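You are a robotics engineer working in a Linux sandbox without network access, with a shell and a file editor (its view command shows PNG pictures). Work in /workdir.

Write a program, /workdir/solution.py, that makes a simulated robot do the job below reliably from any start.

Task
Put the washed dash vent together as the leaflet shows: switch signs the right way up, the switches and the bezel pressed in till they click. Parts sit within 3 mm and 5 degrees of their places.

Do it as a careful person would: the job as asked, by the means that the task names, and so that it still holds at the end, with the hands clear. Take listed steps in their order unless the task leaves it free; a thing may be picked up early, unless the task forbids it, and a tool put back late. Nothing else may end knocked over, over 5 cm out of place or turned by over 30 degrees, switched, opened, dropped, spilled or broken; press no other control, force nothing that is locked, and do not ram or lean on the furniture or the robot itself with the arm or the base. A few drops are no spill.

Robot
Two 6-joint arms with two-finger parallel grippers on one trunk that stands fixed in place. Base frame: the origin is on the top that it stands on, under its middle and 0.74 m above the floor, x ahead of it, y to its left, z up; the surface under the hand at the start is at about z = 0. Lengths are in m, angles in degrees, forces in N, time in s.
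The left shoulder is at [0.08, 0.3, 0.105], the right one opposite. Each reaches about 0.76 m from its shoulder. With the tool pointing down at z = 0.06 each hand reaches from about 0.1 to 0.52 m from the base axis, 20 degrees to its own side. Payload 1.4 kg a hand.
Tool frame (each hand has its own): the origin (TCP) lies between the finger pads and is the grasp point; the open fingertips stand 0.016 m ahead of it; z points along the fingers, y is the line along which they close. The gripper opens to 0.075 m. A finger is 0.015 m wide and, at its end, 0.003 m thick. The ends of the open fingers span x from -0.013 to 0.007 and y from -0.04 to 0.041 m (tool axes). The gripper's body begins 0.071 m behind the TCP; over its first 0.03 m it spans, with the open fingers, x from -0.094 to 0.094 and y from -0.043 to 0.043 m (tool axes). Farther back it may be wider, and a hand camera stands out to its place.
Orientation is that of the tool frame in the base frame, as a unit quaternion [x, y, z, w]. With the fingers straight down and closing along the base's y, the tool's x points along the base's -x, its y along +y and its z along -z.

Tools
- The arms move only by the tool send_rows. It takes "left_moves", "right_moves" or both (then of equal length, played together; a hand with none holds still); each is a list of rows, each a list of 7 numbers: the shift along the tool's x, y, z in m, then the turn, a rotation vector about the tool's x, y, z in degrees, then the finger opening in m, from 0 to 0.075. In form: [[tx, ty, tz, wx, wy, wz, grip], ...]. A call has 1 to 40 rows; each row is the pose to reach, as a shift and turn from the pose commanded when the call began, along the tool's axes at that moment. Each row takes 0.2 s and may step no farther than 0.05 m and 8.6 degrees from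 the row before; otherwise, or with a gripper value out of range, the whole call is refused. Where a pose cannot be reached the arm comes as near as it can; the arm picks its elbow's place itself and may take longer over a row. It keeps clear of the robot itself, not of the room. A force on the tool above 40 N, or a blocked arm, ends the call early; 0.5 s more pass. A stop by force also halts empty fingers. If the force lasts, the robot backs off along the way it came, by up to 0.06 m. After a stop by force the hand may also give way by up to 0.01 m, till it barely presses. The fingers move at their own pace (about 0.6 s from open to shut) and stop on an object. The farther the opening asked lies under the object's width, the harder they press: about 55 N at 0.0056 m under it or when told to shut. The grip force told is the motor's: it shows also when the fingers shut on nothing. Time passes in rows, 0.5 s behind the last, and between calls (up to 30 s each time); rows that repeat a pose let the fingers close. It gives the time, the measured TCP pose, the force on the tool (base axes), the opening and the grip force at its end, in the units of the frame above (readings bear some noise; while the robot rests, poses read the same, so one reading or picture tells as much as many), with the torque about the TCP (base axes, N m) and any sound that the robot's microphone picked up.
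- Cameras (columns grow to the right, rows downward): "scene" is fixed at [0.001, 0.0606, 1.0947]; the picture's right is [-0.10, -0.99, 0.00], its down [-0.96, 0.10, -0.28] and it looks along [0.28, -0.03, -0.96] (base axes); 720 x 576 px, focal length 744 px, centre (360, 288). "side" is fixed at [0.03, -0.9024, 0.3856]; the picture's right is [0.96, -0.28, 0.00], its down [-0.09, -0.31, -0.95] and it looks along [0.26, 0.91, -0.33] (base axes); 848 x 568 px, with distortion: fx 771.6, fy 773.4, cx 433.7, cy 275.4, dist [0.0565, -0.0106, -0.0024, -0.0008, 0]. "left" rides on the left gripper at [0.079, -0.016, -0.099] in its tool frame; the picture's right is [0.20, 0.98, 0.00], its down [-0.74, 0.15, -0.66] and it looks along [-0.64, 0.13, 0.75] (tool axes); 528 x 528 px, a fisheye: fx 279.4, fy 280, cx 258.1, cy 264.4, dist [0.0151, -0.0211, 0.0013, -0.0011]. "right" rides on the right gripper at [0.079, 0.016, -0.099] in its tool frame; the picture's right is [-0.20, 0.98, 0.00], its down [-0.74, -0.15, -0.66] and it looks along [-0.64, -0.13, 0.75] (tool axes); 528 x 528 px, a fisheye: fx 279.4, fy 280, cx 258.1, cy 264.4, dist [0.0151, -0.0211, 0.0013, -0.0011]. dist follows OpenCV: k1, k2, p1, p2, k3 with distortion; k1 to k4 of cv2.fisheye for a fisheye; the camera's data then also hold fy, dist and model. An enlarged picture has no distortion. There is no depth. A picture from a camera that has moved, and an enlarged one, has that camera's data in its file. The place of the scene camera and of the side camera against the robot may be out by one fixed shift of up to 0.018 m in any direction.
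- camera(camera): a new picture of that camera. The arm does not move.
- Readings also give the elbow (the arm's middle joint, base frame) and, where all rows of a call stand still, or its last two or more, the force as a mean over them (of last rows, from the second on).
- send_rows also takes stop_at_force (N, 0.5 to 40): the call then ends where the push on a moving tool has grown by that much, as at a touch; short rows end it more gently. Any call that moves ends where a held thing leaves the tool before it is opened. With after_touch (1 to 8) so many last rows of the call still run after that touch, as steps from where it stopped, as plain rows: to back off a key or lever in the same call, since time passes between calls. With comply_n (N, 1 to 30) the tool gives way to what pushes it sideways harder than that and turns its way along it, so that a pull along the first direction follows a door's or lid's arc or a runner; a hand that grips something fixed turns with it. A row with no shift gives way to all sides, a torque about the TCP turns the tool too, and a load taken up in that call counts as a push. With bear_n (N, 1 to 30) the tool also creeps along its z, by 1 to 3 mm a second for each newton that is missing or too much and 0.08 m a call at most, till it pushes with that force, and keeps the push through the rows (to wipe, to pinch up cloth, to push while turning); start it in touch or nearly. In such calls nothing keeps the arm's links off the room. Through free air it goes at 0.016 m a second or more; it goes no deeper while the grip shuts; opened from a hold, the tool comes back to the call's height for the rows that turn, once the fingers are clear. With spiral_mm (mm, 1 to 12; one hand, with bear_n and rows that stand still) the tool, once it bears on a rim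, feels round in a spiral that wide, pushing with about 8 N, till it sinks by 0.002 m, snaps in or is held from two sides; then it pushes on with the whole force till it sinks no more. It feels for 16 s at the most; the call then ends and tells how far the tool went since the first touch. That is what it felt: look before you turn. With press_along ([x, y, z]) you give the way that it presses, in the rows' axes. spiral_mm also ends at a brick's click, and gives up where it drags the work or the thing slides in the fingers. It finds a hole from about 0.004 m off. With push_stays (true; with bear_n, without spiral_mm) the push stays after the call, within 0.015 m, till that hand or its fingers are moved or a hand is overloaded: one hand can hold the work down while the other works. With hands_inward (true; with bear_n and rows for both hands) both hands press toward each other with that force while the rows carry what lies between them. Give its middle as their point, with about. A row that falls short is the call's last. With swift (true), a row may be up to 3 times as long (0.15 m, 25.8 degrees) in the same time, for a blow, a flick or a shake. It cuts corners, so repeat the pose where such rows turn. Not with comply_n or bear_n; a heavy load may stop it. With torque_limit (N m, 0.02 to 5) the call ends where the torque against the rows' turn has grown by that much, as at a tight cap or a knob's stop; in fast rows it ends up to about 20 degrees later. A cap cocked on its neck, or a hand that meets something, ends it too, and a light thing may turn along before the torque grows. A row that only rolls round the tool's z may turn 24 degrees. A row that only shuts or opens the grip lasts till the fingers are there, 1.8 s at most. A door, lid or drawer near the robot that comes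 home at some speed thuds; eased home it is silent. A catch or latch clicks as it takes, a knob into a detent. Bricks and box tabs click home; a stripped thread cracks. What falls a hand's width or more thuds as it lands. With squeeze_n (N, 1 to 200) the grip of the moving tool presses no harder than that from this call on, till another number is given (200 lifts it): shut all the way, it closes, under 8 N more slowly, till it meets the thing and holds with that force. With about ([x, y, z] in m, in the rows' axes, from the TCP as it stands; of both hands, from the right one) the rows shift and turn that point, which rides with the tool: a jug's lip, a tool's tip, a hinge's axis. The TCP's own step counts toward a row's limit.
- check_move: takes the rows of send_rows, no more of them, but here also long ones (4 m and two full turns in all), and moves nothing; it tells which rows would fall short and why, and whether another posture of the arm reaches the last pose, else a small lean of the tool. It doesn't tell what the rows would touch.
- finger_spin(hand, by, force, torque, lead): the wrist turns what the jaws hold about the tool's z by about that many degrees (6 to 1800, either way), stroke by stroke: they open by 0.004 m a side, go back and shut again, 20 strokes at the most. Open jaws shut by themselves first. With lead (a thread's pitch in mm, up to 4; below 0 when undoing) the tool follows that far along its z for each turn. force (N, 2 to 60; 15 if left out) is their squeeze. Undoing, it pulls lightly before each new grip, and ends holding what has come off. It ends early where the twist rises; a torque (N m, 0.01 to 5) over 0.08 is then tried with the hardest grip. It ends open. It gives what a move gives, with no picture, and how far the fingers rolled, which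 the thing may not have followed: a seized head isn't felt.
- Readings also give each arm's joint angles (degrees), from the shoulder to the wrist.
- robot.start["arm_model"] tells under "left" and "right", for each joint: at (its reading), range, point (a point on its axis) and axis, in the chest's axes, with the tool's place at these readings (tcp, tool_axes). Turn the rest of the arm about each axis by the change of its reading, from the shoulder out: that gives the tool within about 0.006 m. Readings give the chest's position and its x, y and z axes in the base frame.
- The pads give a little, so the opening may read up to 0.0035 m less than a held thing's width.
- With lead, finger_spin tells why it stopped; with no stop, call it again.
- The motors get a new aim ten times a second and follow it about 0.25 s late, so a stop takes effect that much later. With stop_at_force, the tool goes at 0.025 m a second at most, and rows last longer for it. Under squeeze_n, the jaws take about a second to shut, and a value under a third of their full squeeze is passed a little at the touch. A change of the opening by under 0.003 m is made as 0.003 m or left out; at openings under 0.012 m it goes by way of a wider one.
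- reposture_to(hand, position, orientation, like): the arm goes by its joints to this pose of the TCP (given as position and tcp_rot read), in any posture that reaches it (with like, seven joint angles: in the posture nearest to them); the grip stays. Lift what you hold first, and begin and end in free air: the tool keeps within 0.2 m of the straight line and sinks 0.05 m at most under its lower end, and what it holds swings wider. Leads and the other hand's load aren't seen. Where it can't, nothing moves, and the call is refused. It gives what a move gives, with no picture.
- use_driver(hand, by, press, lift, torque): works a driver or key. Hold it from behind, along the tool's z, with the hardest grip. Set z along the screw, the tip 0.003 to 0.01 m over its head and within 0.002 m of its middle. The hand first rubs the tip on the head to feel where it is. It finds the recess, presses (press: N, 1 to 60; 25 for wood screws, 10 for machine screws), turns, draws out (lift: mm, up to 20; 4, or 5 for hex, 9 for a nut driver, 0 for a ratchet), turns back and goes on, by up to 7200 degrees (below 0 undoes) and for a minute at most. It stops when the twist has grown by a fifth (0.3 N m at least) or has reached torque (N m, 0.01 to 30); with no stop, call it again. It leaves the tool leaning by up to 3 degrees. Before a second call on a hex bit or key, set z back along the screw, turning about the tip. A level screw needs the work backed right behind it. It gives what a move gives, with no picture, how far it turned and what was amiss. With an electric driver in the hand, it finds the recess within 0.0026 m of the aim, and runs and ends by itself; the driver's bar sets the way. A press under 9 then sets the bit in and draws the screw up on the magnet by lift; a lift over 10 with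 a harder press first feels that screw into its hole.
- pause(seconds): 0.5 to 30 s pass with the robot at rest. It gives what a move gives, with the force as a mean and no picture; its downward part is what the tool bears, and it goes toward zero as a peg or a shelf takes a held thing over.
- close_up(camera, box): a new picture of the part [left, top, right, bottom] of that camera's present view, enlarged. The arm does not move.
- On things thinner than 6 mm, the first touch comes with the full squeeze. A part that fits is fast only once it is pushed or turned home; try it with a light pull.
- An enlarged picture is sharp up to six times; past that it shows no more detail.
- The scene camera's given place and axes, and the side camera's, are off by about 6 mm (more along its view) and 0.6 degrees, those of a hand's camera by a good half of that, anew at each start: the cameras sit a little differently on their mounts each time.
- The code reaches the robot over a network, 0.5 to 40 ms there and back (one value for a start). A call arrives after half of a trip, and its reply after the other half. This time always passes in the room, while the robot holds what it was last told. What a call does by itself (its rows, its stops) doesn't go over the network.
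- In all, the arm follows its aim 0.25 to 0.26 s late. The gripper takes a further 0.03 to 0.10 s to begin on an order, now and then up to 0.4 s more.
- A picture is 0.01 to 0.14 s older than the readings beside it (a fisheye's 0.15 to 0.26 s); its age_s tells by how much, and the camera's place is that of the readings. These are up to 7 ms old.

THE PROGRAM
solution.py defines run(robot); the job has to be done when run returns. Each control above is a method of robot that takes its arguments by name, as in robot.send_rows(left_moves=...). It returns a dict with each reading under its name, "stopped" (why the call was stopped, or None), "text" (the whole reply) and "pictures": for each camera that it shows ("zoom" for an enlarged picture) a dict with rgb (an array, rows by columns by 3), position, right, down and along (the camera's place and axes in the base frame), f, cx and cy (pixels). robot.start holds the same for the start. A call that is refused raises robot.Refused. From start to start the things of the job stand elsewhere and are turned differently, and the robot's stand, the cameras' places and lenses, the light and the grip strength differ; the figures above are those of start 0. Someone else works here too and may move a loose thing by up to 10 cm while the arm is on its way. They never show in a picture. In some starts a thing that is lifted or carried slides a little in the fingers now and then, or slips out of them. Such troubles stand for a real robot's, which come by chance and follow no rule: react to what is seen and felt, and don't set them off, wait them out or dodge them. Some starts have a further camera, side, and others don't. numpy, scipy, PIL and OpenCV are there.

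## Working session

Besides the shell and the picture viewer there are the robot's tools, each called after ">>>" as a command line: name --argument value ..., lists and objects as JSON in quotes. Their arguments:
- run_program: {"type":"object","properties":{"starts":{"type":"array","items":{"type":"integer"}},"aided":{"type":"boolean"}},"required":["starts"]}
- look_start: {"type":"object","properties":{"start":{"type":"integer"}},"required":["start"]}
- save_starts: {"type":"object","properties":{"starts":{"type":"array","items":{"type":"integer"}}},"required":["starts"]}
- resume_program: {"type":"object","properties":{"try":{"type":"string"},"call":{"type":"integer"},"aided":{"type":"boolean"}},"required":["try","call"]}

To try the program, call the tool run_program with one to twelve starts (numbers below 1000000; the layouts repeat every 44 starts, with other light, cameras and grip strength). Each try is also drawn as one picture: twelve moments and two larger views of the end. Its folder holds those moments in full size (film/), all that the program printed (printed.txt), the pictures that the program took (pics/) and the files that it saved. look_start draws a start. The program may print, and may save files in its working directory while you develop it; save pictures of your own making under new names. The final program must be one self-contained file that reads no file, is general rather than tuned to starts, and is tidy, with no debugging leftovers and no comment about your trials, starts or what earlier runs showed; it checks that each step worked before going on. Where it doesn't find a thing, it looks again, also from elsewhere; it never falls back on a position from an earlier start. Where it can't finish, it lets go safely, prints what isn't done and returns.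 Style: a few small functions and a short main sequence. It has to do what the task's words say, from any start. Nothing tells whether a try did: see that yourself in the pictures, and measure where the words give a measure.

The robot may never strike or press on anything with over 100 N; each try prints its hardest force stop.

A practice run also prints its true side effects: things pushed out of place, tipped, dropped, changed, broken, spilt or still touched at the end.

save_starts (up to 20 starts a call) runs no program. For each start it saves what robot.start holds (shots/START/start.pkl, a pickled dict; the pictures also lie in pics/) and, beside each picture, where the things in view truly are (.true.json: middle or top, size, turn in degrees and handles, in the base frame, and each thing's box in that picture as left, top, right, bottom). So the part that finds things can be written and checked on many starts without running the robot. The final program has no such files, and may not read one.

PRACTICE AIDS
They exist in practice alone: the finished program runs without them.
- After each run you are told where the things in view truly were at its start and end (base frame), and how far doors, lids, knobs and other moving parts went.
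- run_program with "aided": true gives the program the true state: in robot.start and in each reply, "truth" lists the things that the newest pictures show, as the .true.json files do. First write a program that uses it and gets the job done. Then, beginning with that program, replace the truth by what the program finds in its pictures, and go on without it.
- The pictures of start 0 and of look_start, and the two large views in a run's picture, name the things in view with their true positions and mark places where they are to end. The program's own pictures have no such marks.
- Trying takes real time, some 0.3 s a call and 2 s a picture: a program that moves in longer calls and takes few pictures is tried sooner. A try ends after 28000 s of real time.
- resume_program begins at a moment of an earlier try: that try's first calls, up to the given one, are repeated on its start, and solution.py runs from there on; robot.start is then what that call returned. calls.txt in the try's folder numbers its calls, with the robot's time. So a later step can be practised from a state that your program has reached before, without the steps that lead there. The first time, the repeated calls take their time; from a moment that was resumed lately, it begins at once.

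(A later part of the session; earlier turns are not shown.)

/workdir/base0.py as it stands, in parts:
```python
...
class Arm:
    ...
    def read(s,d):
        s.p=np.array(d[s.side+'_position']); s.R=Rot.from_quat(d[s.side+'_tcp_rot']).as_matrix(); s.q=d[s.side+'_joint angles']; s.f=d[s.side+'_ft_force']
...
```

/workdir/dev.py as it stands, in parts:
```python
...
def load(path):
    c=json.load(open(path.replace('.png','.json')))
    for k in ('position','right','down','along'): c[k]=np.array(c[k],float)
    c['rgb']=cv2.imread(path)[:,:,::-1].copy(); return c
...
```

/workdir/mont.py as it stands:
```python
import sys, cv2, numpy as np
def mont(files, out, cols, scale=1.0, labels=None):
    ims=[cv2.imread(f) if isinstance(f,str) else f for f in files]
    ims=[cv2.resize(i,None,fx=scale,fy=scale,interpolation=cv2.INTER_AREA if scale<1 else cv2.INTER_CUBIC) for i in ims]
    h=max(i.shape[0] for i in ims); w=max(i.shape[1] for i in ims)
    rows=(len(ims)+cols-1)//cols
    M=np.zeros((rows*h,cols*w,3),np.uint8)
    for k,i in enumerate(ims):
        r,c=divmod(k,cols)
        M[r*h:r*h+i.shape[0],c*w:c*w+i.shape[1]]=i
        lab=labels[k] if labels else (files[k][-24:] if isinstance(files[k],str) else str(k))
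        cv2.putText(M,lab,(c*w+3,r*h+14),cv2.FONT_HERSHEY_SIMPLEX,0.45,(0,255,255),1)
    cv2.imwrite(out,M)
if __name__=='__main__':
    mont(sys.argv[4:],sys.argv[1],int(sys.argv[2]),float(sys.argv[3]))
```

View /workdir/v/a.png

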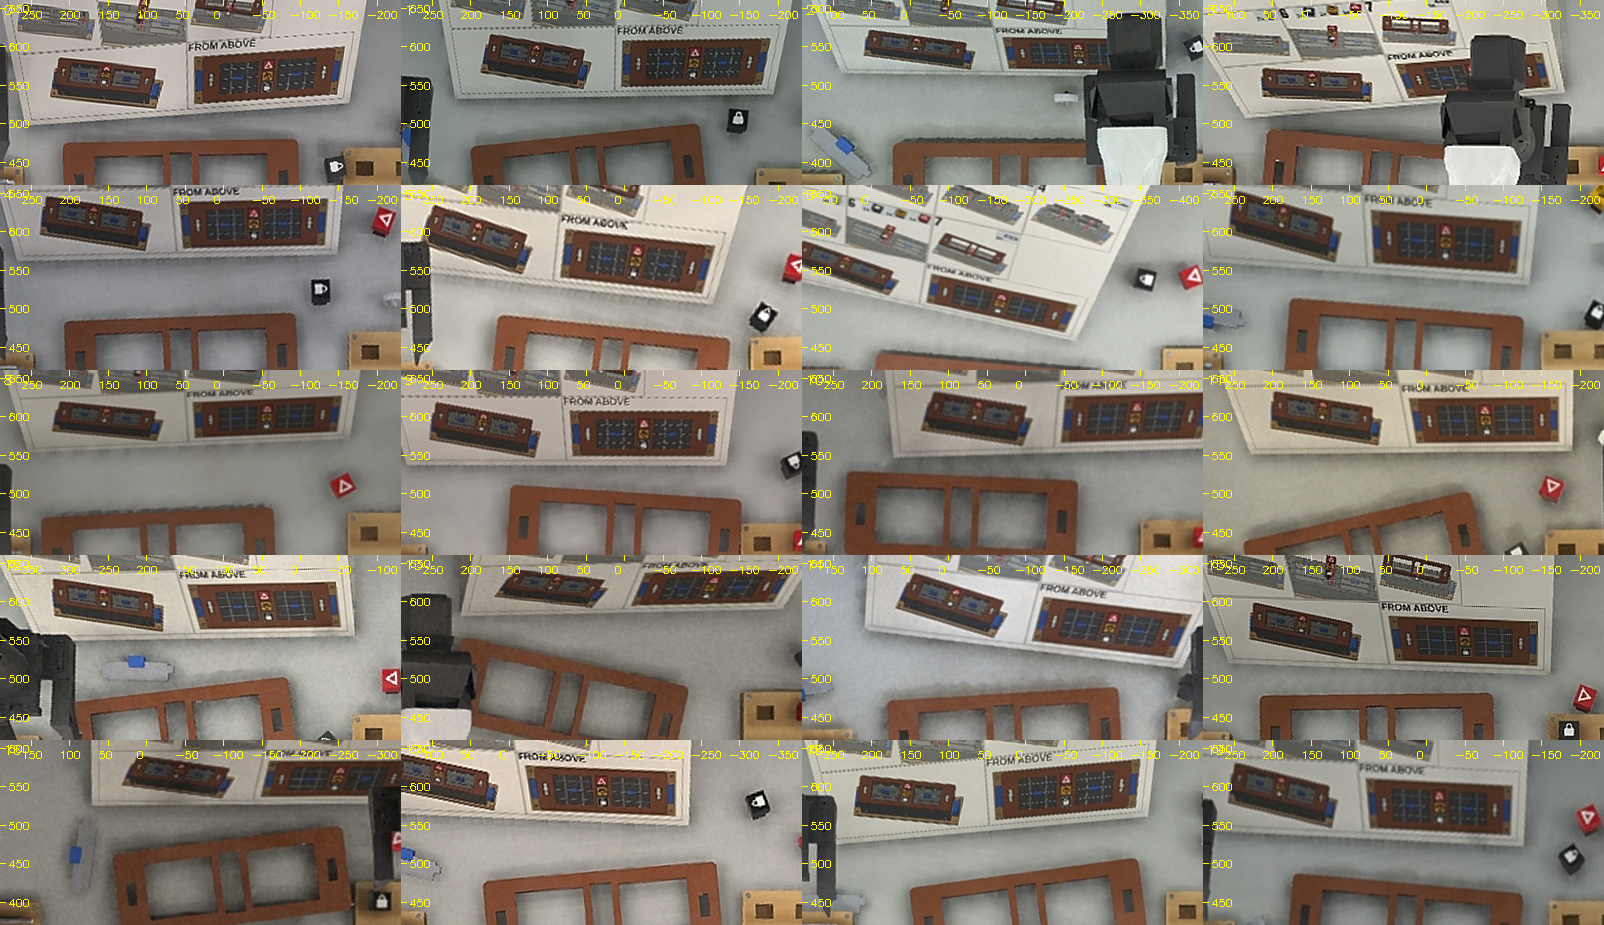

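```bash
mkdir -p /workdir/src; cd /workdir; cat > src/a_math.py <<'EOF'
"""Assembles the dash vent as its leaflet shows.

Lengths are in mm and angles in degrees; a pose is a 4 x 4 matrix. Parts are found by fitting their
edges in pictures. The hand cameras guide every grasp and every placing, and check each result.
"""
import itertools

import cv2
import numpy as np
from numpy.linalg import inv, norm
from scipy.spatial import ConvexHull
from scipy.spatial.transform import Rotation


# ---------------------------------------------------------------- poses

def pose(place=(0, 0, 0), axes=np.eye(3)):
    result = np.eye(4)
    result[:3, :3], result[:3, 3] = axes, place
    return result


def shift(x=0.0, y=0.0, z=0.0):
    return pose((x, y, z))


def twist(step):
    """The pose of a shift and a rotation vector."""
    return pose(step[:3], cv2.Rodrigues(np.radians(np.asarray(step[3:], float)))[0])


def turn(x=0.0, y=0.0, z=0.0):
    return twist((0, 0, 0, x, y, z))


def gap(start, end):
    """The shift and rotation vector from one pose to another, in the axes of the first."""
    step = inv(start) @ end
    return np.r_[step[:3, 3], Rotation.from_matrix(step[:3, :3]).as_rotvec(degrees=True)]


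def place(frame, points):
    return np.asarray(points, float) @ frame[:3, :3].T + frame[:3, 3]


def heading(frame):
    return np.degrees(np.arctan2(frame[1, 0], frame[0, 0]))


def unit(vectors):
    return vectors / (norm(vectors, axis=-1, keepdims=True) + 1e-12)

EOF
cat > src/b_shape.py <<'EOF'

# ---------------------------------------------------------------- shapes

class Block:
    """A convex solid."""

    def __init__(self, corners):
        hull = ConvexHull(corners)
        self.corners = hull.points[hull.vertices]
        self.planes = np.unique(hull.equations.round(5), axis=0)
        self.edges = []
        for face, (simplex, others) in enumerate(zip(hull.simplices, hull.neighbors)):
            for skipped, other in enumerate(others):
                one, two = hull.equations[face, :3], hull.equations[other, :3]
                if other > face and one @ two < 0.9999:
                    self.edges.append((*hull.points[np.delete(simplex, skipped)], one, two))

    def depth(self, points):
        return -(points @ self.planes[:, :3].T + self.planes[:, 3]).max(axis=1)

    def hides(self, points, eye):
        start = points @ self.planes[:, :3].T + self.planes[:, 3] + 0.05
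        slope = (eye - points) @ self.planes[:, :3].T + 1e-9
        crossing = -start / slope
        enter = np.where(slope < 0, crossing, 0).max(axis=1)
        return np.maximum(enter, 0) < np.where(slope > 0, crossing, 1).min(axis=1)


class Plate:
    """A flat top with holes, seen from above. Outlines are lists of (x, y)."""

    def __init__(self, outline, holes, top, bottom):
        self.top, self.bottom, self.low = top, bottom, np.min(outline, axis=0) - 1
        self.corners = np.array([(x, y, z) for x, y in outline for z in (top, bottom)])
        self.solid = np.zeros(self.cell(np.max(outline, axis=0) + 1)[::-1], np.uint8)
        self.edges, up = [], np.array([0, 0, 1.0])
        for number, ring in enumerate([outline] + holes):
            cv2.fillPoly(self.solid, [self.cell(np.array(ring))], int(number == 0))
            self.edges += [(np.r_[a, top], np.r_[b, top], up, up) for a, b in zip(ring, np.roll(ring, -1, axis=0))]

    def cell(self, points):
        return np.round((points - self.low) * 4).astype(np.int32)

    def covers(self, points):
        column, row = np.clip(self.cell(points[:, :2]), 0, np.array(self.solid.shape[::-1]) - 1).T
        return self.solid[row, column] > 0

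    def depth(self, points):
        return np.full(len(points), -1.0)

    def hides(self, points, eye):
        part = (self.top - points[:, 2]) / (eye[2] - points[:, 2] + 1e-9)
        return (points[:, 2] < self.top - 0.05) & self.covers(points + part[:, None] * (eye - points))


class Shape:
    """Solids, with points spaced along their edges."""

    def __init__(self, *solids, spacing=1.0):
        self.solids, rows = solids, []
        self.corners = np.vstack([solid.corners for solid in solids])
        for solid in solids:
            for start, end, one, two in solid.edges:
                count = max(1, round(norm(end - start) / spacing))
                points = start + np.outer((np.arange(count) + 0.5) / count, end - start)
                for other in solids:
                    if other is not solid:
                        points = points[other.depth(points) < -0.02]
                rows += [np.r_[point, unit(end - start), one, two] for point in points]
        self.points, self.along, self.one, self.two = np.hsplit(np.array(rows), 4)
        self.sharp = (self.one * self.two).sum(axis=1) < 0.8
        self.sharp |= (self.one == self.two).all(axis=1)

    def hides(self, points, eye):
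        return np.any([solid.hides(points, eye) for solid in self.solids], axis=0)

    def showing(self, eye):
        """Which edge points show from that place."""
        sight = unit(eye - self.points)
        one, two = (sight * self.one).sum(axis=1) > 0.02, (sight * self.two).sum(axis=1) > 0.02
        seen = np.flatnonzero((one ^ two) | (one & two & self.sharp))
        return seen[~self.hides(self.points[seen], eye)]


def box(x, y, z):
    """Corners of a box; a side is given by its two ends or, about zero, by its length."""
    return np.array(list(itertools.product(*[(-s / 2, s / 2) if np.isscalar(s) else s for s in (x, y, z)])), float)


def oblong(x, y, size_x, size_y, radius=0.0):
    arc = np.radians(np.linspace(0, 90, 5 if radius else 1))
    ring = []
    for quarter, (sign_x, sign_y) in enumerate(((1, 1), (-1, 1), (-1, -1), (1, -1))):
        middle = np.array([x + sign_x * (size_x / 2 - radius), y + sign_y * (size_y / 2 - radius)])
        ring += [middle + radius * np.array([np.cos(a), np.sin(a)]) for a in arc + quarter * np.pi / 2]
    return ring


def circle(x, y, radius, sides=12):
    return [np.array([x + radius * np.cos(a), y + radius * np.sin(a)]) for a in np.arange(sides) * 2 * np.pi / sides]


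def notched(x, y, size_x, size_y, notches_x, depth_x, notches_y, depth_y, width):
    """An oblong with notches that run out along x (at the given y) and along y (at the given x)."""
    ring = []
    for sign in (1, -1):
        for half, other, notches, depth, order in ((size_x / 2, size_y / 2, notches_x, depth_x, 1),
                                                   (size_y / 2, size_x / 2, notches_y, depth_y, -1)):
            side = [(half, -other)]
            for at in notches:
                side += [(half, at - width / 2), (half + depth, at - width / 2),
                         (half + depth, at + width / 2), (half, at + width / 2)]
            ring += [np.array([x, y]) + sign * np.array((a, b) if order == 1 else (-b, a)) for a, b in side]
    return ring

EOF
cat > src/d_vision.py <<'EOF'

# ---------------------------------------------------------------- pictures and edge fitting

class Picture:
    """A picture with its lens. pose is the camera's, as the robot tells it."""

    def __init__(self, data):
        self.rgb = np.ascontiguousarray(data["rgb"][:, :, :3])
        self.pose = pose(np.array(data["position"]) * 1000, Rotation.from_matrix(
            np.array([data["right"], data["down"], data["along"]]).T).as_matrix())
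        self.focal = np.array([data["f"], data.get("fy", data["f"])])
        self.centre = np.array([data["cx"], data["cy"]]) - 0.5
        self.size = np.array(self.rgb.shape[1::-1])
        self.fisheye = data["dist"] if data.get("model") == "fisheye" else None
        self.tones = cv2.GaussianBlur(np.log(self.rgb.astype(np.float32) + 25), (0, 0), 0.7)
        self.blocked = np.zeros(self.rgb.shape[:2], np.uint8)

    def project(self, points):
        """Pixels of points that are given in the camera's frame."""
        across, depth = points[..., :2], points[..., 2:]
        if self.fisheye is None:
            return self.centre + self.focal * across / np.maximum(depth, 1.0)
        radius = norm(across, axis=-1, keepdims=True) + 1e-9
        angle = np.arctan2(radius, depth)
        bent = angle * (1 + sum(k * angle ** (2 * i + 2) for i, k in enumerate(self.fisheye)))
        return self.centre + self.focal * across * bent / radius

    def inside(self, pixels, margin=3):
        within = ((pixels > margin) & (pixels < self.size - 1 - margin)).all(axis=-1)
        if self.fisheye is not None:
            within &= norm(pixels - self.centre, axis=-1) < self.focal[0] * 1.05
        column, row = np.moveaxis(np.clip(pixels, 0, self.size - 1).astype(int), -1, 0)
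        return within & (self.blocked[row, column] == 0)

    def sample(self, pixels, image=None):
        pixels = pixels.astype(np.float32)
        return cv2.remap(self.tones if image is None else image, pixels[..., 0], pixels[..., 1],
                         cv2.INTER_LINEAR, borderMode=cv2.BORDER_REPLICATE)

    def edges_of(self, shape, frame, others=(), most=500):
        """Those edge points of a shape that show, with their pixels and the normals there.

        frame is the shape's pose in the camera's frame; others are (shape, frame) that may hide it.
        """
        seen = shape.showing(inv(frame)[:3, 3])
        points = place(frame, shape.points[seen])
        pixels = self.project(points)
        along = self.project(points + shape.along[seen] @ frame[:3, :3].T * 0.1) - pixels
        keep = self.inside(pixels) & (points[:, 2] > 10) & (norm(along, axis=1) > 0.02 * self.focal[0] / norm(points, axis=1))
        for other, other_frame in others:
            back = inv(other_frame)
            keep[keep] = ~other.hides(place(back, points[keep]), back[:3, 3])
        keep = np.flatnonzero(keep)
        keep = keep[np.linspace(0, len(keep) - 1, min(most, len(keep))).astype(int)]
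        return seen[keep], pixels[keep], unit(along[keep])[:, ::-1] * (1, -1)

    def crossings(self, pixels, normals, reach):
        """Offsets and strengths (0 to 1) of the picture's edges along each normal."""
        steps = np.arange(-reach - 2, reach + 3)
        line = pixels[:, None] + steps[None, :, None] * normals[:, None]
        beside = (normals[:, ::-1] * (1, -1))[:, None] * 1.2
        tones = self.sample(line) + self.sample(line + beside) + self.sample(line - beside)
        slope = norm(tones[:, 2:] - tones[:, :-2], axis=2) / (6 * np.sqrt(3))
        before, here, after = slope[:, :-2], slope[:, 1:-1], slope[:, 2:]
        peak = (here > before) & (here >= after)
        offsets = steps[2:-2] + 0.5 * (before - after) / np.where(peak, before - 2 * here + after, -1)
        return offsets, np.where(peak, here ** 2 / (here ** 2 + 0.015 ** 2), 0)


class Fit:
    """A shape's pose in the camera's frame, the share of its edges that were found, and how sure it is."""

    def __init__(self, frame, support=0.0, count=0, knowledge=np.zeros((6, 6))):
        self.frame, self.support, self.count, self.knowledge = frame, support, count, knowledge


def fit_edges(picture, shape, guess, spread, others=(), reaches=(8, 4, 2), pivot=np.eye(4), start=None):
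    """Moves a shape from its guessed pose until its edges lie on those of the picture.

    spread tells how far off the guess may be, as shifts and turns of pivot (a pose in the shape's frame).
    """
    prior, to_pivot = np.diag(1.0 / np.square(spread)), inv(pivot)
    frame = (guess if start is None else start) @ pivot
    for reach in reaches:
        seen, pixels, normals = picture.edges_of(shape, frame @ to_pivot, others)
        if len(seen) < 12:
            return Fit(frame @ to_pivot)
        points = place(to_pivot, shape.points[seen])
        offsets, strengths = picture.crossings(pixels, normals, reach + 1)
        moved = np.array([((picture.project(place(frame @ twist(0.01 * step), points)) - pixels) * normals).sum(axis=1)
                          for step in np.eye(6)]).T / 0.01
        off, step = gap(guess @ pivot, frame), np.zeros(6)
        for width in np.geomspace(reach * 0.6, max(reach * 0.2, 0.6), 6):
            errors = offsets - (moved @ step)[:, None]
            votes = strengths * np.exp(-0.5 * (errors / width) ** 2)
            best = np.arange(len(votes)), votes.argmax(axis=1)
            weights = votes[best] / (width ** 2 * max(1.0, len(seen) / 25))
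            knowledge = moved.T @ (moved * weights[:, None])
            step += np.linalg.solve(knowledge + prior, moved.T @ (weights * errors[best]) - prior @ (off + step))
        frame = frame @ twist(step)
    support = (strengths * np.exp(-0.5 * errors ** 2)).max(axis=1).mean()
    return Fit(frame @ to_pivot, support, len(seen), knowledge)


def edge_maps(picture, scale):
    """For eight directions, how strong an edge of the shrunk picture is at or beside each pixel."""
    if scale not in picture.__dict__.setdefault("maps", {}):
        small = cv2.resize(picture.tones, None, fx=1 / scale, fy=1 / scale, interpolation=cv2.INTER_AREA)
        across, down = (cv2.Sobel(small, cv2.CV_32F, *order) / 8 for order in ((1, 0), (0, 1)))
        whole = (across ** 2 + down ** 2).mean(axis=2) + 1e-9
        maps = []
        for angle in np.arange(8) * np.pi / 8:
            part = ((across * np.cos(angle) + down * np.sin(angle)) ** 2).mean(axis=2)
            strength = (part / whole) ** 3 * part / (part + 0.02 ** 2)
            maps.append(cv2.GaussianBlur(strength, (0, 0), 0.8) - 0.5 * cv2.GaussianBlur(strength, (0, 0), 4))
        picture.maps[scale] = np.array(maps, np.float32)
    return picture.maps[scale]


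def slide_over(picture, shape, guess, reach, others, scale):
    """Slides a shape's edges over the picture by up to reach pixels; gives the best (score, pose) pairs."""
    seen, pixels, normals = picture.edges_of(shape, guess, others, most=160)
    if len(seen) < 12:
        return []
    span = int(np.ceil(reach / scale))
    maps = np.pad(edge_maps(picture, scale), ((0, 0), (span + 1, span + 1), (span + 1, span + 1)))
    directions = np.round(np.arctan2(normals[:, 1], normals[:, 0]) / np.pi * 8).astype(int) % 8
    scores = sum(maps[direction, row + 1:row + 2 * span + 2, column + 1:column + 2 * span + 2] for direction, (column, row)
                 in zip(directions, np.round((pixels + 0.5) / scale - 0.5).astype(int))) / len(seen)
    rows, columns = np.nonzero(scores == cv2.dilate(scores, np.ones((5, 5))))
    middle, found = place(guess, shape.points[seen].mean(axis=0)), []
    slope = np.array([picture.project(middle + step) - picture.project(middle) for step in np.eye(3)[:2]]).T
    for best in np.argsort(-scores[rows, columns])[:3]:
        moved = np.linalg.solve(slope, (np.array([columns[best], rows[best]]) - span) * scale)
        found.append((scores[rows[best], columns[best]], shift(*moved) @ guess))
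    return found


def search_edges(picture, shape, guesses, reach, spread, others=(), scale=3, tries=4, pivot=np.eye(4)):
    """The best fit of a shape near any of the guessed poses, which may be off by reach pixels."""
    found = [(score, frame, guess) for guess in guesses
             for score, frame in slide_over(picture, shape, guess, reach, others, scale)]
    found.sort(key=lambda item: -item[0])
    fits = [fit_edges(picture, shape, guess, spread, others, (3 * scale, 2 * scale, 3, 2), pivot, frame)
            for _, frame, guess in found[:tries]]
    return max(fits, key=lambda fit: fit.support, default=Fit(guesses[0]))

EOF
cat > lib.py <<'EOF'
import glob, json, os, pickle, sys, time
for _f in sorted(glob.glob('/workdir/src/*.py')):
    exec(compile(open(_f).read(), _f, 'exec'))
from mont import mont
np.set_printoptions(precision=2, suppress=True, linewidth=170)
def loadpic(path):
    c=json.load(open(path.replace('.png','.json')))
    c['rgb']=cv2.imread(path)[:,:,::-1].copy(); return Picture(c)
def draw(pic, items, others=(), scale=1, gain=1.0, crop=None):
    im=cv2.resize(np.clip(pic.rgb[:,:,::-1]*gain,0,255).astype(np.uint8),None,fx=scale,fy=scale,interpolation=cv2.INTER_CUBIC)
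    cols=[(0,255,0),(255,0,255),(0,255,255),(255,255,0),(0,0,255)]
    for k,(shape,frame) in enumerate(items):
        seen,px,n=pic.edges_of(shape,frame,others,most=3000)
        for u in (px+0.5)*scale-0.5:
            cv2.circle(im,(int(round(u[0]*16)),int(round(u[1]*16))),8,cols[k%5],-1,cv2.LINE_AA,4)
    if crop: im=im[int(crop[1]*scale):int(crop[3]*scale),int(crop[0]*scale):int(crop[2]*scale)]
    return im
def calib(make, par, free, views, spread=(30,30,30,5,5,5), rounds=3, verbose=True):
    """views: list of [picture, frame, others]; make(par)->Shape. Optimises poses and the free parameters."""
    from scipy.spatial import cKDTree
    par=dict(par)
    for rd in range(rounds):
        shape=make(par); shapes=[make({**par,k:par[k]+0.05}) for k in free]
        H=np.eye(len(free))*1e-2; b=np.zeros(len(free)); sup=[]
        for v in views:
            pic,frame,others=v
            f=fit_edges(pic,shape,frame,spread,others,(4,2,2)); v[1]=frame=f.frame; sup.append(f.support)
            seen,px,n=pic.edges_of(shape,frame,others,most=3000)
            off,st=pic.crossings(px,n,4); w0=(2.0 if rd<rounds-2 else 1.0)
            vo=st*np.exp(-.5*(off/w0)**2); be=np.arange(len(vo)),vo.argmax(1); w=vo[be]; e=off[be]
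            P=shape.points[seen]
            Jp=np.array([((pic.project(place(frame@twist(0.01*s),P))-px)*n).sum(1) for s in np.eye(6)]).T/0.01
            Jg=[]
            for s2 in shapes:
                feat=lambda s,i=slice(None): np.c_[s.points[i],3*np.abs(s.along[i]),3*(s.one[i]+s.two[i])]
                _,j=cKDTree(feat(s2)).query(feat(shape,seen))
                d=s2.points[j]-P; d-=(d*s2.along[j]).sum(1)[:,None]*s2.along[j]
                d[norm(d,axis=1)>0.2]=0
                Jg.append(((pic.project(place(frame,P+d))-px)*n).sum(1)/0.05)
            Jg=np.array(Jg).T
            A=Jp.T@(Jp*w[:,None])+np.diag(1/np.square(spread)); B=Jp.T@(Jg*w[:,None])
            H+=Jg.T@(Jg*w[:,None])-B.T@np.linalg.solve(A,B); b+=Jg.T@(w*e)-B.T@np.linalg.solve(A,Jp.T@(w*e))
        d=np.linalg.solve(H,b)
        for k,x in zip(free,d): par[k]+=x
    if verbose:
        print('support',np.round(sup,2)); print(', '.join('%s=%.2f(%.2f)'%(k,par[k],s) for k,s in zip(free,np.sqrt(np.diag(inv(H))))))
    return par
EOF
cat > t2.py <<'EOF'
from lib import *
def make(p):
    holes=[]
    for s in (1,-1):
        holes+=[notched(0,s*p['cy'],p['cx_'],p['cw'],(-p['sy'],p['sy']),p['sd'],(-p['lx'],0,p['lx']),p['ld'],p['w']),
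                notched(0,s*p['wy'],p['wl'],p['ww'],(),0,(0,),p['wd'],p['wa'])]
        holes+=[circle(x*p['px'],s*p['py'],p['pr']) for x in (1,-1)]
    holes+=[oblong(x*p['kx'],0,p['kl'],p['kw']) for x in (-1,0,1)]
    so=[Plate(oblong(0,0,p['W'],p['L'],p['r']),holes,p['top'],0)]
    so.append(Plate(oblong(0,0,p['bW'],p['bL'],2),[],p['bt'],0))
    so.append(Plate(oblong(p['lrx'],p['lry'],p['lrl'],p['lrw'],3),[oblong(x,275,p['lsw'],p['lsl']) for x in (44,108)],p['rt'],0))
    so.append(Plate(oblong(p['srx'],p['sry'],p['srl'],p['srw'],3),[oblong(165,-275+y,p['pl'],p['pw']) for y in (-52,0,52)]+[oblong(115,-275+y,p['ql'],p['qw']) for y in (-25,25)],p['rt'],0))
    return Shape(*so,spacing=2)
par=dict(cy=67,cx_=76,cw=86,sy=19,sd=8,lx=23,ld=7,w=4.6,wy=131,wl=34,ww=11,wd=5,wa=5.4,px=36,py=131,pr=3.3,kx=27,kl=18,kw=22,W=100,L=294,r=7,top=66,
  bW=116,bL=340,bt=8,lrx=60,lry=275,lrl=210,lrw=116,lsw=5,lsl=85,rt=12,srx=68,sry=-275,srl=245,srw=160,pl=19,pw=23,ql=26,qw=10.5)
if __name__=='__main__':
    S=make(par); W=shift(270,30,0); views=[]; ims=[]
    for f in ['runs/004_start8/pics/013_zoom.png','runs/004_start0/pics/013_zoom.png','runs/003_start0/pics/003_right.png','runs/003_start0/pics/004_zoom.png']:
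        pic=loadpic(f); t=time.time()
        g=inv(pic.pose)@W
        fit=search_edges(pic,S,[g@turn(z=a) for a in (-4,0,4)],50,(30,30,30,5,5,5),scale=2 if 'start8' in f or '004_start0' in f else 3)
        print(f,fit.support,fit.count,gap(g,fit.frame),time.time()-t)
        ims.append(draw(pic,[(S,fit.frame)]))
    mont(ims,'v/a.png',2,1)
EOF
python3 t2.py
```

```text
runs/004_start8/pics/013_zoom.png 0.896766059957166 500 [12.59  3.63  7.78 -0.31 -0.17  0.12] 0.1765608787536621
runs/004_start0/pics/013_zoom.png 0.8904614093348199 500 [ 3.8  11.09 17.44  0.97 -0.28  0.08] 0.16806840896606445
runs/003_start0/pics/003_right.png 0.6112969711307104 500 [-3.43 -2.27  7.62  0.16  2.2   3.52] 0.1344008445739746
runs/003_start0/pics/004_zoom.png 0.6711314189535323 500 [-2.86 -2.17  7.77  0.2   1.79  3.47] 0.1232144832611084
```

View /workdir/v/a.png

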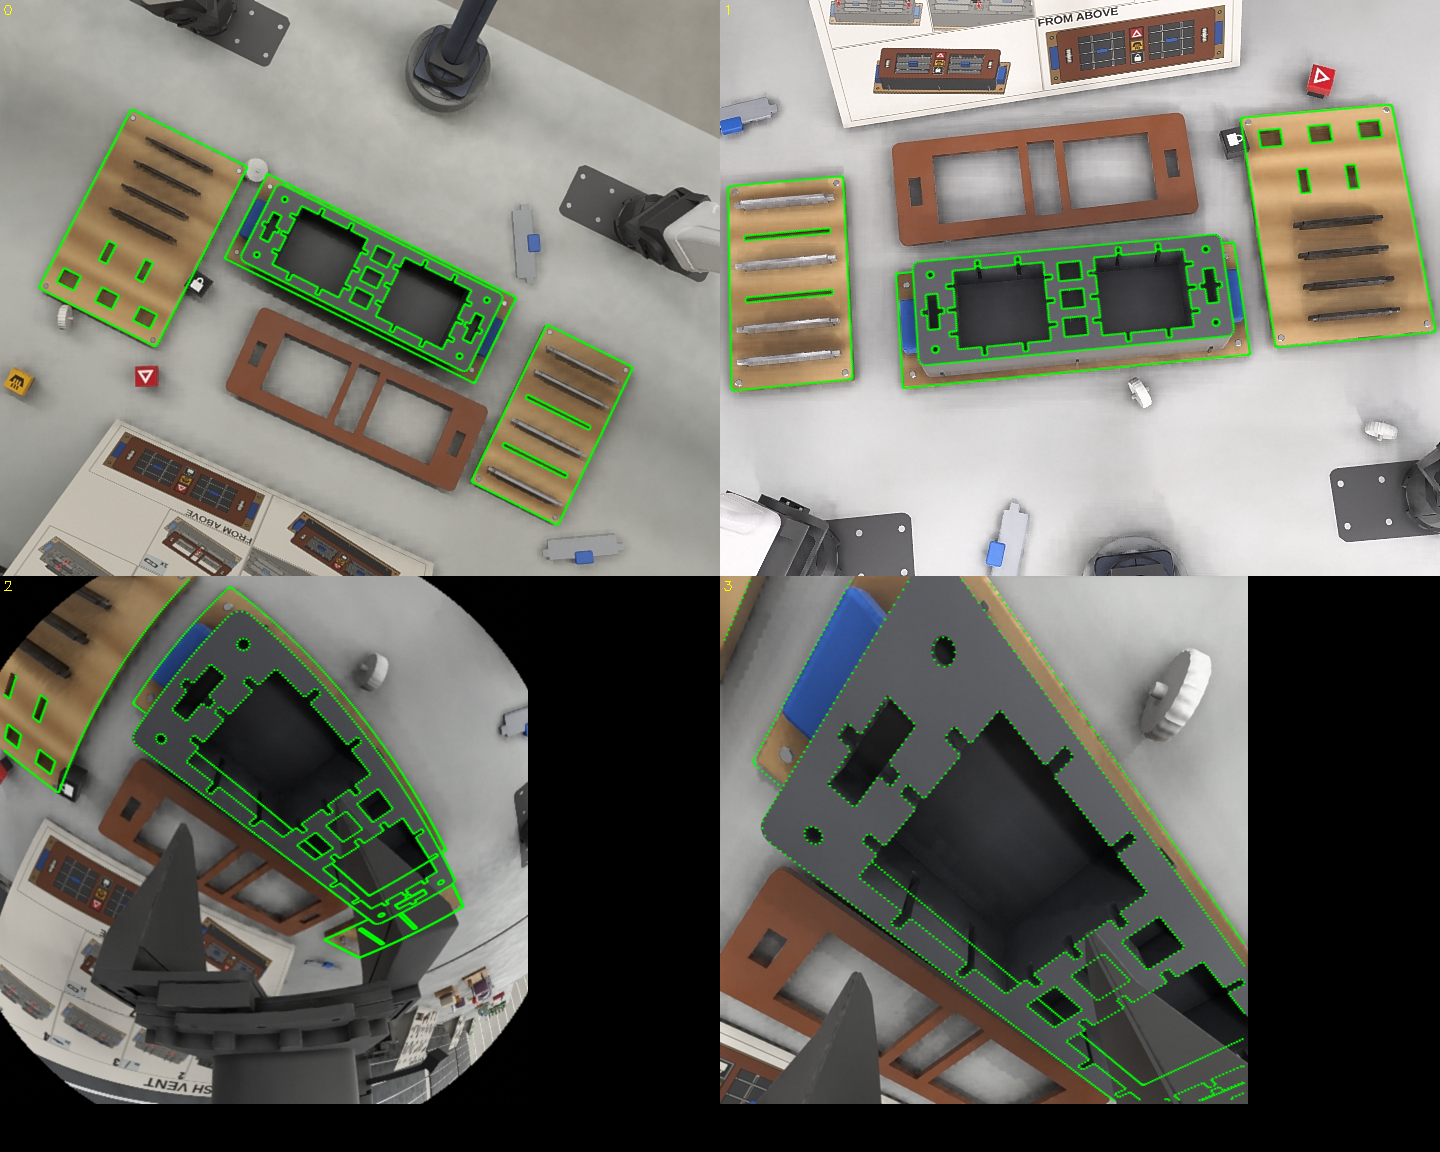

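```bash
cd /workdir; cat > src/e_kin.py <<'EOF'

# ---------------------------------------------------------------- kinematics

class Chain:
    """An arm's six joints, from the robot's own model of it."""

    def __init__(self, model, chest):
        self.used = [i for i, (low, high) in enumerate(model["range"]) if high > low]
        self.at, self.limits = (np.array(model[key], float)[self.used] for key in ("at", "range"))
        self.points = place(chest, np.array(model["point"])[self.used] * 1000)
        self.axes = unit(np.array(model["axis"])[self.used] @ chest[:3, :3].T)
        axes = Rotation.from_matrix(np.array(model["tool_axes"]).T).as_matrix()
        self.tool = chest @ pose(np.array(model["tcp"]) * 1000, axes)

    def forward(self, joints):
        """The tool's pose, and a point on each joint's axis with that axis."""
        frame, points, axes = np.eye(4), np.empty((6, 3)), np.empty((6, 3))
        for i, angle in enumerate(np.radians(joints - self.at)):
            points[i], axes[i] = frame[:3, :3] @ self.points[i] + frame[:3, 3], frame[:3, :3] @ self.axes[i]
            turned = cv2.Rodrigues(self.axes[i] * angle)[0]
            frame = frame @ pose(self.points[i] - turned @ self.points[i], turned)
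        return frame @ self.tool, points, axes

    def slopes(self, joints):
        """The tool's pose, and how it moves along and about its own axes for a degree of each joint."""
        tool, points, axes = self.forward(joints)
        shifts = np.radians(np.cross(axes, tool[:3, 3] - points))
        return tool, np.vstack([(shifts @ tool[:3, :3]).T, (axes @ tool[:3, :3]).T])

    def solve(self, goal, joints):
        """The joint angles near the given ones that reach a pose, or None."""
        joints = np.array(joints, float)
        for _ in range(25):
            tool, slopes = self.slopes(joints)
            error = gap(tool, goal)
            if np.abs(error).max() < 0.005:
                joints[5] = (joints[5] + 180) % 360 - 180
                return joints
            step = np.linalg.solve(slopes.T @ slopes + 1e-4 * np.eye(6), slopes.T @ error)
            joints += step * min(1.0, 30 / np.abs(step).max())
        return None

    def room(self, joints):
        """How far the joints are from their ends."""
        return -180 if joints is None else min((joints - self.limits[:, 0]).min(), (self.limits[:, 1] - joints).min())

EOF
cat > build.py <<'EOF'
import sys,glob
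parts=[f for f in sorted(glob.glob('/workdir/src/*.py'))]
txt='\n'.join(open(f).read().rstrip('\n')+'\n' for f in parts)
for extra in sys.argv[1:]: txt+='\n\n'+open(extra).read()
open('/workdir/solution.py','w').write(txt)
print(len(txt.splitlines()),'lines')
EOF
cat > x_cal.py <<'EOF'
import pickle
def pointing(x,y,z,yaw): return shift(x,y,z)@turn(z=yaw)@turn(y=180)
class A:
    def __init__(s,robot,side,log):
        s.r=robot; s.side=side; s.log=log; st=robot.start
        s.ch=Chain(st['arm_model'][side],pose(np.array(st['chest position'])*1000,np.array(st['chest axes']).T))
        s.cq=s.ch.at.copy(); s.cmd=s.ch.forward(s.cq)[0]; s.g=0.075
    def path(s,qs,**kw):
        rows=[]
        for q in qs:
            v=gap(s.cmd,s.ch.forward(q)[0]); rows.append([float(x) for x in (*(v[:3]/1000),*v[3:],s.g)])
        d=s.r.send_rows(**{s.side+'_moves':rows},**kw); s.cq=np.array(qs[-1]); s.cmd=s.ch.forward(s.cq)[0]
        s.log.append(('move',s.side,np.array(qs),{k:v for k,v in d.items() if k not in('pictures','text')})); return d
    def to(s,q,tail=()):
        n=1
        while True:
            qs=[s.cq+(q-s.cq)*k/n for k in range(n+1)]; Ts=[s.ch.forward(x)[0] for x in qs]
            v=np.array([gap(a,b) for a,b in zip(Ts,Ts[1:])])
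            if norm(v[:,:3],axis=1).max()<40 and norm(v[:,3:],axis=1).max()<8: break
            n+=1
        return s.path(qs[1:]+[q+t for t in tail]+[q])
    def look(s):
        d=s.r.camera(camera=s.side); s.log.append(('pic',s.side,d['pictures'][s.side]))
def run(robot):
    log=[('start',robot.start)]; rng=np.random.default_rng(1)
    arms={s:A(robot,s,log) for s in ('left','right')}
    for side,sg in (('right',-1),('left',1)):
        a=arms[side]; o=arms['left' if sg<0 else 'right']
        o.to(o.ch.solve(pointing(230,-sg*520,150,-sg*50),o.cq))
        n=0
        while n<36:
            x,y,z=rng.uniform(200,400),sg*rng.uniform(-100,330),rng.uniform(115,150)
            az=np.degrees(np.arctan2(y-sg*300,x-60)); tilt=rng.normal(0,12,2)*(n%3==0)
            T=shift(x,y,z)@turn(*tilt,0)@pointing(0,0,0,az+rng.uniform(-100,100))
            q=a.ch.solve(T,a.cq)
            if a.ch.room(q)<2 or abs(q[5]-a.cq[5])>130: continue
            a.to(q); a.look(); n+=1
            if n%4==0:
                amp=np.array([1,1.5,1.5,1.5,1.5,1.5])
                a.to(q,[amp*k for k in (1,1,-.8,-.8,.62,.62,-.48,-.48,.36,.36,-.26,-.26,.16,.16,-.08)]); a.look()
        a.to(a.ch.solve(pointing(300,sg*300,150,0),a.cq))
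    pickle.dump(log,open('log.pkl','wb'))
EOF
python3 build.py x_cal.py
```

```text
403 lines
```

>>> run_program --starts '[0,8,5]'

```text
start 0: the program crashed; ended at 99 s after 70 calls; force stops 0; side effects: none; picture: runs/006_start0/film.png
truly, at the start (base frame, m): short vane middle [0.24, -0.245, 0.016], turned -90.0 degrees; short vane middle [0.272, -0.245, 0.016], turned -90.0 degrees; short vane middle [0.304, -0.245, 0.016], turned -90.0 degrees; short vane middle [0.336, -0.245, 0.016], turned -90.0 degrees; long vane middle [0.25, 0.305, 0.017], turned -90.0 degrees; long vane middle [0.282, 0.305, 0.017], turned -90.0 degrees; long vane middle [0.346, 0.305, 0.017], turned -90.0 degrees; long vane middle [0.41, 0.305, 0.017], turned -90.0 degrees; slider vane middle [0.045, 0.116, 0.004], turned 163.0 degrees; slider vane middle [0.512, 0.361, 0.004], turned -80.0 degrees; vent thumbwheel middle [0.184, -0.027, 0.015], turned -65.0 degrees; vent thumbwheel middle [0.125, -0.254, 0.015], turned -21.0 degrees; hazard switch middle [0.491, -0.252, 0.014], turned 159.0 degrees; demister switch middle [0.302, -0.417, 0.014], turned 41.0 degrees; lock switch middle [0.431, -0.153, 0.014], turned -171.0 degrees; vent bezel middle [0.412, 0.044, 0.009], turned -89.0 degrees
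truly, at the end (base frame, m): short vane middle [0.24, -0.245, 0.016], turned -90.0 degrees; short vane middle [0.272, -0.245, 0.016], turned -90.0 degrees; short vane middle [0.304, -0.245, 0.016], turned -90.0 degrees; short vane middle [0.336, -0.245, 0.016], turned -90.0 degrees; long vane middle [0.25, 0.305, 0.017], turned -90.0 degrees; long vane middle [0.282, 0.305, 0.017], turned -90.0 degrees; long vane middle [0.346, 0.305, 0.017], turned -90.0 degrees; long vane middle [0.41, 0.305, 0.017], turned -90.0 degrees; slider vane middle [0.045, 0.116, 0.004], turned 163.0 degrees; slider vane middle [0.512, 0.361, 0.004], turned -80.0 degrees; vent thumbwheel middle [0.184, -0.027, 0.015], turned -65.0 degrees; vent thumbwheel middle [0.125, -0.254, 0.015], turned -21.0 degrees; hazard switch middle [0.491, -0.252, 0.014], turned 159.0 degrees; demister switch middle [0.302, -0.417, 0.014], turned 41.0 degrees; lock switch middle [0.431, -0.153, 0.014], turned -171.0 degrees; vent bezel middle [0.412, 0.044, 0.009], turned -89.0 degrees
Traceback (most recent call last):
  File "solution.py", line 401, in run
    a.to(q,[amp*k for k in (1,1,-.8,-.8,.62,.62,-.48,-.48,.36,.36,-.26,-.26,.16,.16,-.08)]); a.look()
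    ~~~~^^^^^^^^^^^^^^^^^^^^^^^^^^^^^^^^^^^^^^^^^^^^^^^^^^^^^^^^^^^^^^^^^^^^^^^^^^^^^^^^^^^
  File "solution.py", line 382, in to
    return s.path(qs[1:]+[q+t for t in tail]+[q])
           ~~~~~~^^^^^^^^^^^^^^^^^^^^^^^^^^^^^^^^
  File "solution.py", line 373, in path
    d=s.r.send_rows(**{s.side+'_moves':rows},**kw); s.cq=np.array(qs[-1]); s.cmd=s.ch.forward(s.cq)[0]
Refused: row 4 steps farther than a row can; nothing moved

start 8: the program crashed; ended at 97 s after 70 calls; force stops 0; side effects: none; picture: runs/006_start8/film.png
truly, at the start (base frame, m): short vane middle [0.24, -0.245, 0.016], turned -90.0 degrees; short vane middle [0.272, -0.245, 0.016], turned -90.0 degrees; short vane middle [0.304, -0.245, 0.016], turned -90.0 degrees; short vane middle [0.336, -0.245, 0.016], turned -90.0 degrees; long vane middle [0.25, 0.305, 0.017], turned -90.0 degrees; long vane middle [0.282, 0.305, 0.017], turned -90.0 degrees; long vane middle [0.346, 0.305, 0.017], turned -90.0 degrees; long vane middle [0.41, 0.305, 0.017], turned -90.0 degrees; slider vane middle [0.449, 0.405, 0.004], turned 121.0 degrees; slider vane middle [0.147, 0.183, 0.004], turned -150.0 degrees; vent thumbwheel middle [0.478, -0.279, 0.015], turned -68.0 degrees; vent thumbwheel middle [0.215, -0.154, 0.011], turned -87.0 degrees; hazard switch middle [0.495, -0.157, 0.014], turned -62.0 degrees; demister switch middle [0.569, -0.291, 0.014], turned 89.0 degrees; lock switch middle [0.369, -0.152, 0.014], turned 82.0 degrees; vent bezel middle [0.408, 0.08, 0.009], turned -88.0 degrees
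truly, at the end (base frame, m): short vane middle [0.24, -0.245, 0.016], turned -90.0 degrees; short vane middle [0.272, -0.245, 0.016], turned -90.0 degrees; short vane middle [0.304, -0.245, 0.016], turned -90.0 degrees; short vane middle [0.336, -0.245, 0.016], turned -90.0 degrees; long vane middle [0.25, 0.305, 0.017], turned -90.0 degrees; long vane middle [0.282, 0.305, 0.017], turned -90.0 degrees; long vane middle [0.346, 0.305, 0.017], turned -90.0 degrees; long vane middle [0.41, 0.305, 0.017], turned -90.0 degrees; slider vane middle [0.449, 0.405, 0.004], turned 121.0 degrees; slider vane middle [0.147, 0.183, 0.004], turned -150.0 degrees; vent thumbwheel middle [0.478, -0.279, 0.015], turned -68.0 degrees; vent thumbwheel middle [0.215, -0.154, 0.011], turned -87.0 degrees; hazard switch middle [0.495, -0.157, 0.014], turned -62.0 degrees; demister switch middle [0.569, -0.291, 0.014], turned 89.0 degrees; lock switch middle [0.369, -0.152, 0.014], turned 82.0 degrees; vent bezel middle [0.408, 0.08, 0.009], turned -88.0 degrees
Traceback (most recent call last):
  File "solution.py", line 401, in run
    a.to(q,[amp*k for k in (1,1,-.8,-.8,.62,.62,-.48,-.48,.36,.36,-.26,-.26,.16,.16,-.08)]); a.look()
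    ~~~~^^^^^^^^^^^^^^^^^^^^^^^^^^^^^^^^^^^^^^^^^^^^^^^^^^^^^^^^^^^^^^^^^^^^^^^^^^^^^^^^^^^
  File "solution.py", line 382, in to
    return s.path(qs[1:]+[q+t for t in tail]+[q])
           ~~~~~~^^^^^^^^^^^^^^^^^^^^^^^^^^^^^^^^
  File "solution.py", line 373, in path
    d=s.r.send_rows(**{s.side+'_moves':rows},**kw); s.cq=np.array(qs[-1]); s.cmd=s.ch.forward(s.cq)[0]
Refused: row 4 steps farther than a row can; nothing moved

start 5: the program crashed; ended at 97 s after 70 calls; force stops 0; side effects: none; picture: runs/006_start5/film.png
truly, at the start (base frame, m): short vane middle [0.24, -0.245, 0.016], turned -90.0 degrees; short vane middle [0.272, -0.245, 0.016], turned -90.0 degrees; short vane middle [0.304, -0.245, 0.016], turned -90.0 degrees; short vane middle [0.336, -0.245, 0.016], turned -90.0 degrees; long vane middle [0.25, 0.305, 0.017], turned -90.0 degrees; long vane middle [0.282, 0.305, 0.017], turned -90.0 degrees; long vane middle [0.346, 0.305, 0.017], turned -90.0 degrees; long vane middle [0.41, 0.305, 0.017], turned -90.0 degrees; slider vane middle [0.138, 0.202, 0.004], turned -110.0 degrees; slider vane middle [0.214, 0.396, 0.004], turned 174.0 degrees; vent thumbwheel middle [0.598, -0.304, 0.015], turned 5.0 degrees; vent thumbwheel middle [0.337, -0.362, 0.015], turned 63.0 degrees; hazard switch middle [0.547, -0.22, 0.014], turned -17.0 degrees; demister switch middle [0.513, -0.289, 0.014], turned -115.0 degrees; lock switch middle [0.484, -0.179, 0.014], turned -126.0 degrees; vent bezel middle [0.421, 0.018, 0.009], turned -97.0 degrees
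truly, at the end (base frame, m): short vane middle [0.24, -0.245, 0.016], turned -90.0 degrees; short vane middle [0.272, -0.245, 0.016], turned -90.0 degrees; short vane middle [0.304, -0.245, 0.016], turned -90.0 degrees; short vane middle [0.336, -0.245, 0.016], turned -90.0 degrees; long vane middle [0.25, 0.305, 0.017], turned -90.0 degrees; long vane middle [0.282, 0.305, 0.017], turned -90.0 degrees; long vane middle [0.346, 0.305, 0.017], turned -90.0 degrees; long vane middle [0.41, 0.305, 0.017], turned -90.0 degrees; slider vane middle [0.138, 0.202, 0.004], turned -110.0 degrees; slider vane middle [0.214, 0.396, 0.004], turned 174.0 degrees; vent thumbwheel middle [0.598, -0.304, 0.015], turned 5.0 degrees; vent thumbwheel middle [0.337, -0.362, 0.015], turned 63.0 degrees; hazard switch middle [0.547, -0.22, 0.014], turned -17.0 degrees; demister switch middle [0.513, -0.289, 0.014], turned -115.0 degrees; lock switch middle [0.484, -0.179, 0.014], turned -126.0 degrees; vent bezel middle [0.421, 0.018, 0.009], turned -97.0 degrees
Traceback (most recent call last):
  File "solution.py", line 401, in run
    a.to(q,[amp*k for k in (1,1,-.8,-.8,.62,.62,-.48,-.48,.36,.36,-.26,-.26,.16,.16,-.08)]); a.look()
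    ~~~~^^^^^^^^^^^^^^^^^^^^^^^^^^^^^^^^^^^^^^^^^^^^^^^^^^^^^^^^^^^^^^^^^^^^^^^^^^^^^^^^^^^
  File "solution.py", line 382, in to
    return s.path(qs[1:]+[q+t for t in tail]+[q])
           ~~~~~~^^^^^^^^^^^^^^^^^^^^^^^^^^^^^^^^
  File "solution.py", line 373, in path
    d=s.r.send_rows(**{s.side+'_moves':rows},**kw); s.cq=np.array(qs[-1]); s.cmd=s.ch.forward(s.cq)[0]
Refused: row 4 steps farther than a row can; nothing moved
```

```bash
cd /workdir; sed -i 's/amp=np.array(\[1,1.5,1.5,1.5,1.5,1.5\])/amp=np.array([0.8,1.0,1.2,1.2,1.2,1.2])*np.array([1,1,-1,1,1,1])/' x_cal.py; python3 build.py x_cal.py
```

```text
403 lines
```

>>> run_program --starts '[0,8]'

```text
start 0: the program ran to its end; ended at 266 s after 184 calls; force stops 0; side effects: none; picture: runs/007_start0/film.png
truly, at the start (base frame, m): short vane middle [0.24, -0.245, 0.016], turned -90.0 degrees; short vane middle [0.272, -0.245, 0.016], turned -90.0 degrees; short vane middle [0.304, -0.245, 0.016], turned -90.0 degrees; short vane middle [0.336, -0.245, 0.016], turned -90.0 degrees; long vane middle [0.25, 0.305, 0.017], turned -90.0 degrees; long vane middle [0.282, 0.305, 0.017], turned -90.0 degrees; long vane middle [0.346, 0.305, 0.017], turned -90.0 degrees; long vane middle [0.41, 0.305, 0.017], turned -90.0 degrees; slider vane middle [0.045, 0.116, 0.004], turned 163.0 degrees; slider vane middle [0.512, 0.361, 0.004], turned -80.0 degrees; vent thumbwheel middle [0.184, -0.027, 0.015], turned -65.0 degrees; vent thumbwheel middle [0.125, -0.254, 0.015], turned -21.0 degrees; hazard switch middle [0.491, -0.252, 0.014], turned 159.0 degrees; demister switch middle [0.302, -0.417, 0.014], turned 41.0 degrees; lock switch middle [0.431, -0.153, 0.014],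 turned -171.0 degrees; vent bezel middle [0.412, 0.044, 0.009], turned -89.0 degrees
truly, at the end (base frame, m): short vane middle [0.24, -0.245, 0.016], turned -90.0 degrees; short vane middle [0.272, -0.245, 0.016], turned -90.0 degrees; short vane middle [0.304, -0.245, 0.016], turned -90.0 degrees; short vane middle [0.336, -0.245, 0.016], turned -90.0 degrees; long vane middle [0.25, 0.305, 0.017], turned -90.0 degrees; long vane middle [0.282, 0.305, 0.017], turned -90.0 degrees; long vane middle [0.346, 0.305, 0.017], turned -90.0 degrees; long vane middle [0.41, 0.305, 0.017], turned -90.0 degrees; slider vane middle [0.045, 0.116, 0.004], turned 163.0 degrees; slider vane middle [0.512, 0.361, 0.004], turned -80.0 degrees; vent thumbwheel middle [0.184, -0.027, 0.015], turned -65.0 degrees; vent thumbwheel middle [0.125, -0.254, 0.015], turned -21.0 degrees; hazard switch middle [0.491, -0.252, 0.014], turned 159.0 degrees; demister switch middle [0.302, -0.417, 0.014], turned 41.0 degrees; lock switch middle [0.431, -0.153, 0.014], turned -171.0 degrees; vent bezel middle [0.412, 0.044, 0.009], turned -89.0 degrees

start 8: the program ran to its end; ended at 262 s after 184 calls; force stops 0; side effects: none; picture: runs/007_start8/film.png
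truly, at the start (base frame, m): short vane middle [0.24, -0.245, 0.016], turned -90.0 degrees; short vane middle [0.272, -0.245, 0.016], turned -90.0 degrees; short vane middle [0.304, -0.245, 0.016], turned -90.0 degrees; short vane middle [0.336, -0.245, 0.016], turned -90.0 degrees; long vane middle [0.25, 0.305, 0.017], turned -90.0 degrees; long vane middle [0.282, 0.305, 0.017], turned -90.0 degrees; long vane middle [0.346, 0.305, 0.017], turned -90.0 degrees; long vane middle [0.41, 0.305, 0.017], turned -90.0 degrees; slider vane middle [0.449, 0.405, 0.004], turned 121.0 degrees; slider vane middle [0.147, 0.183, 0.004], turned -150.0 degrees; vent thumbwheel middle [0.478, -0.279, 0.015], turned -68.0 degrees; vent thumbwheel middle [0.215, -0.154, 0.011], turned -87.0 degrees; hazard switch middle [0.495, -0.157, 0.014], turned -62.0 degrees; demister switch middle [0.569, -0.291, 0.014], turned 89.0 degrees; lock switch middle [0.369, -0.152, 0.014], turned 82.0 degrees; vent bezel middle [0.408, 0.08, 0.009], turned -88.0 degrees
truly, at the end (base frame, m): short vane middle [0.24, -0.245, 0.016], turned -90.0 degrees; short vane middle [0.272, -0.245, 0.016], turned -90.0 degrees; short vane middle [0.304, -0.245, 0.016], turned -90.0 degrees; short vane middle [0.336, -0.245, 0.016], turned -90.0 degrees; long vane middle [0.25, 0.305, 0.017], turned -90.0 degrees; long vane middle [0.282, 0.305, 0.017], turned -90.0 degrees; long vane middle [0.346, 0.305, 0.017], turned -90.0 degrees; long vane middle [0.41, 0.305, 0.017], turned -90.0 degrees; slider vane middle [0.449, 0.405, 0.004], turned 121.0 degrees; slider vane middle [0.147, 0.183, 0.004], turned -150.0 degrees; vent thumbwheel middle [0.478, -0.279, 0.015], turned -68.0 degrees; vent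 thumbwheel middle [0.215, -0.154, 0.011], turned -87.0 degrees; hazard switch middle [0.495, -0.157, 0.014], turned -62.0 degrees; demister switch middle [0.569, -0.291, 0.014], turned 89.0 degrees; lock switch middle [0.369, -0.152, 0.014], turned 82.0 degrees; vent bezel middle [0.408, 0.08, 0.009], turned -88.0 degrees
```

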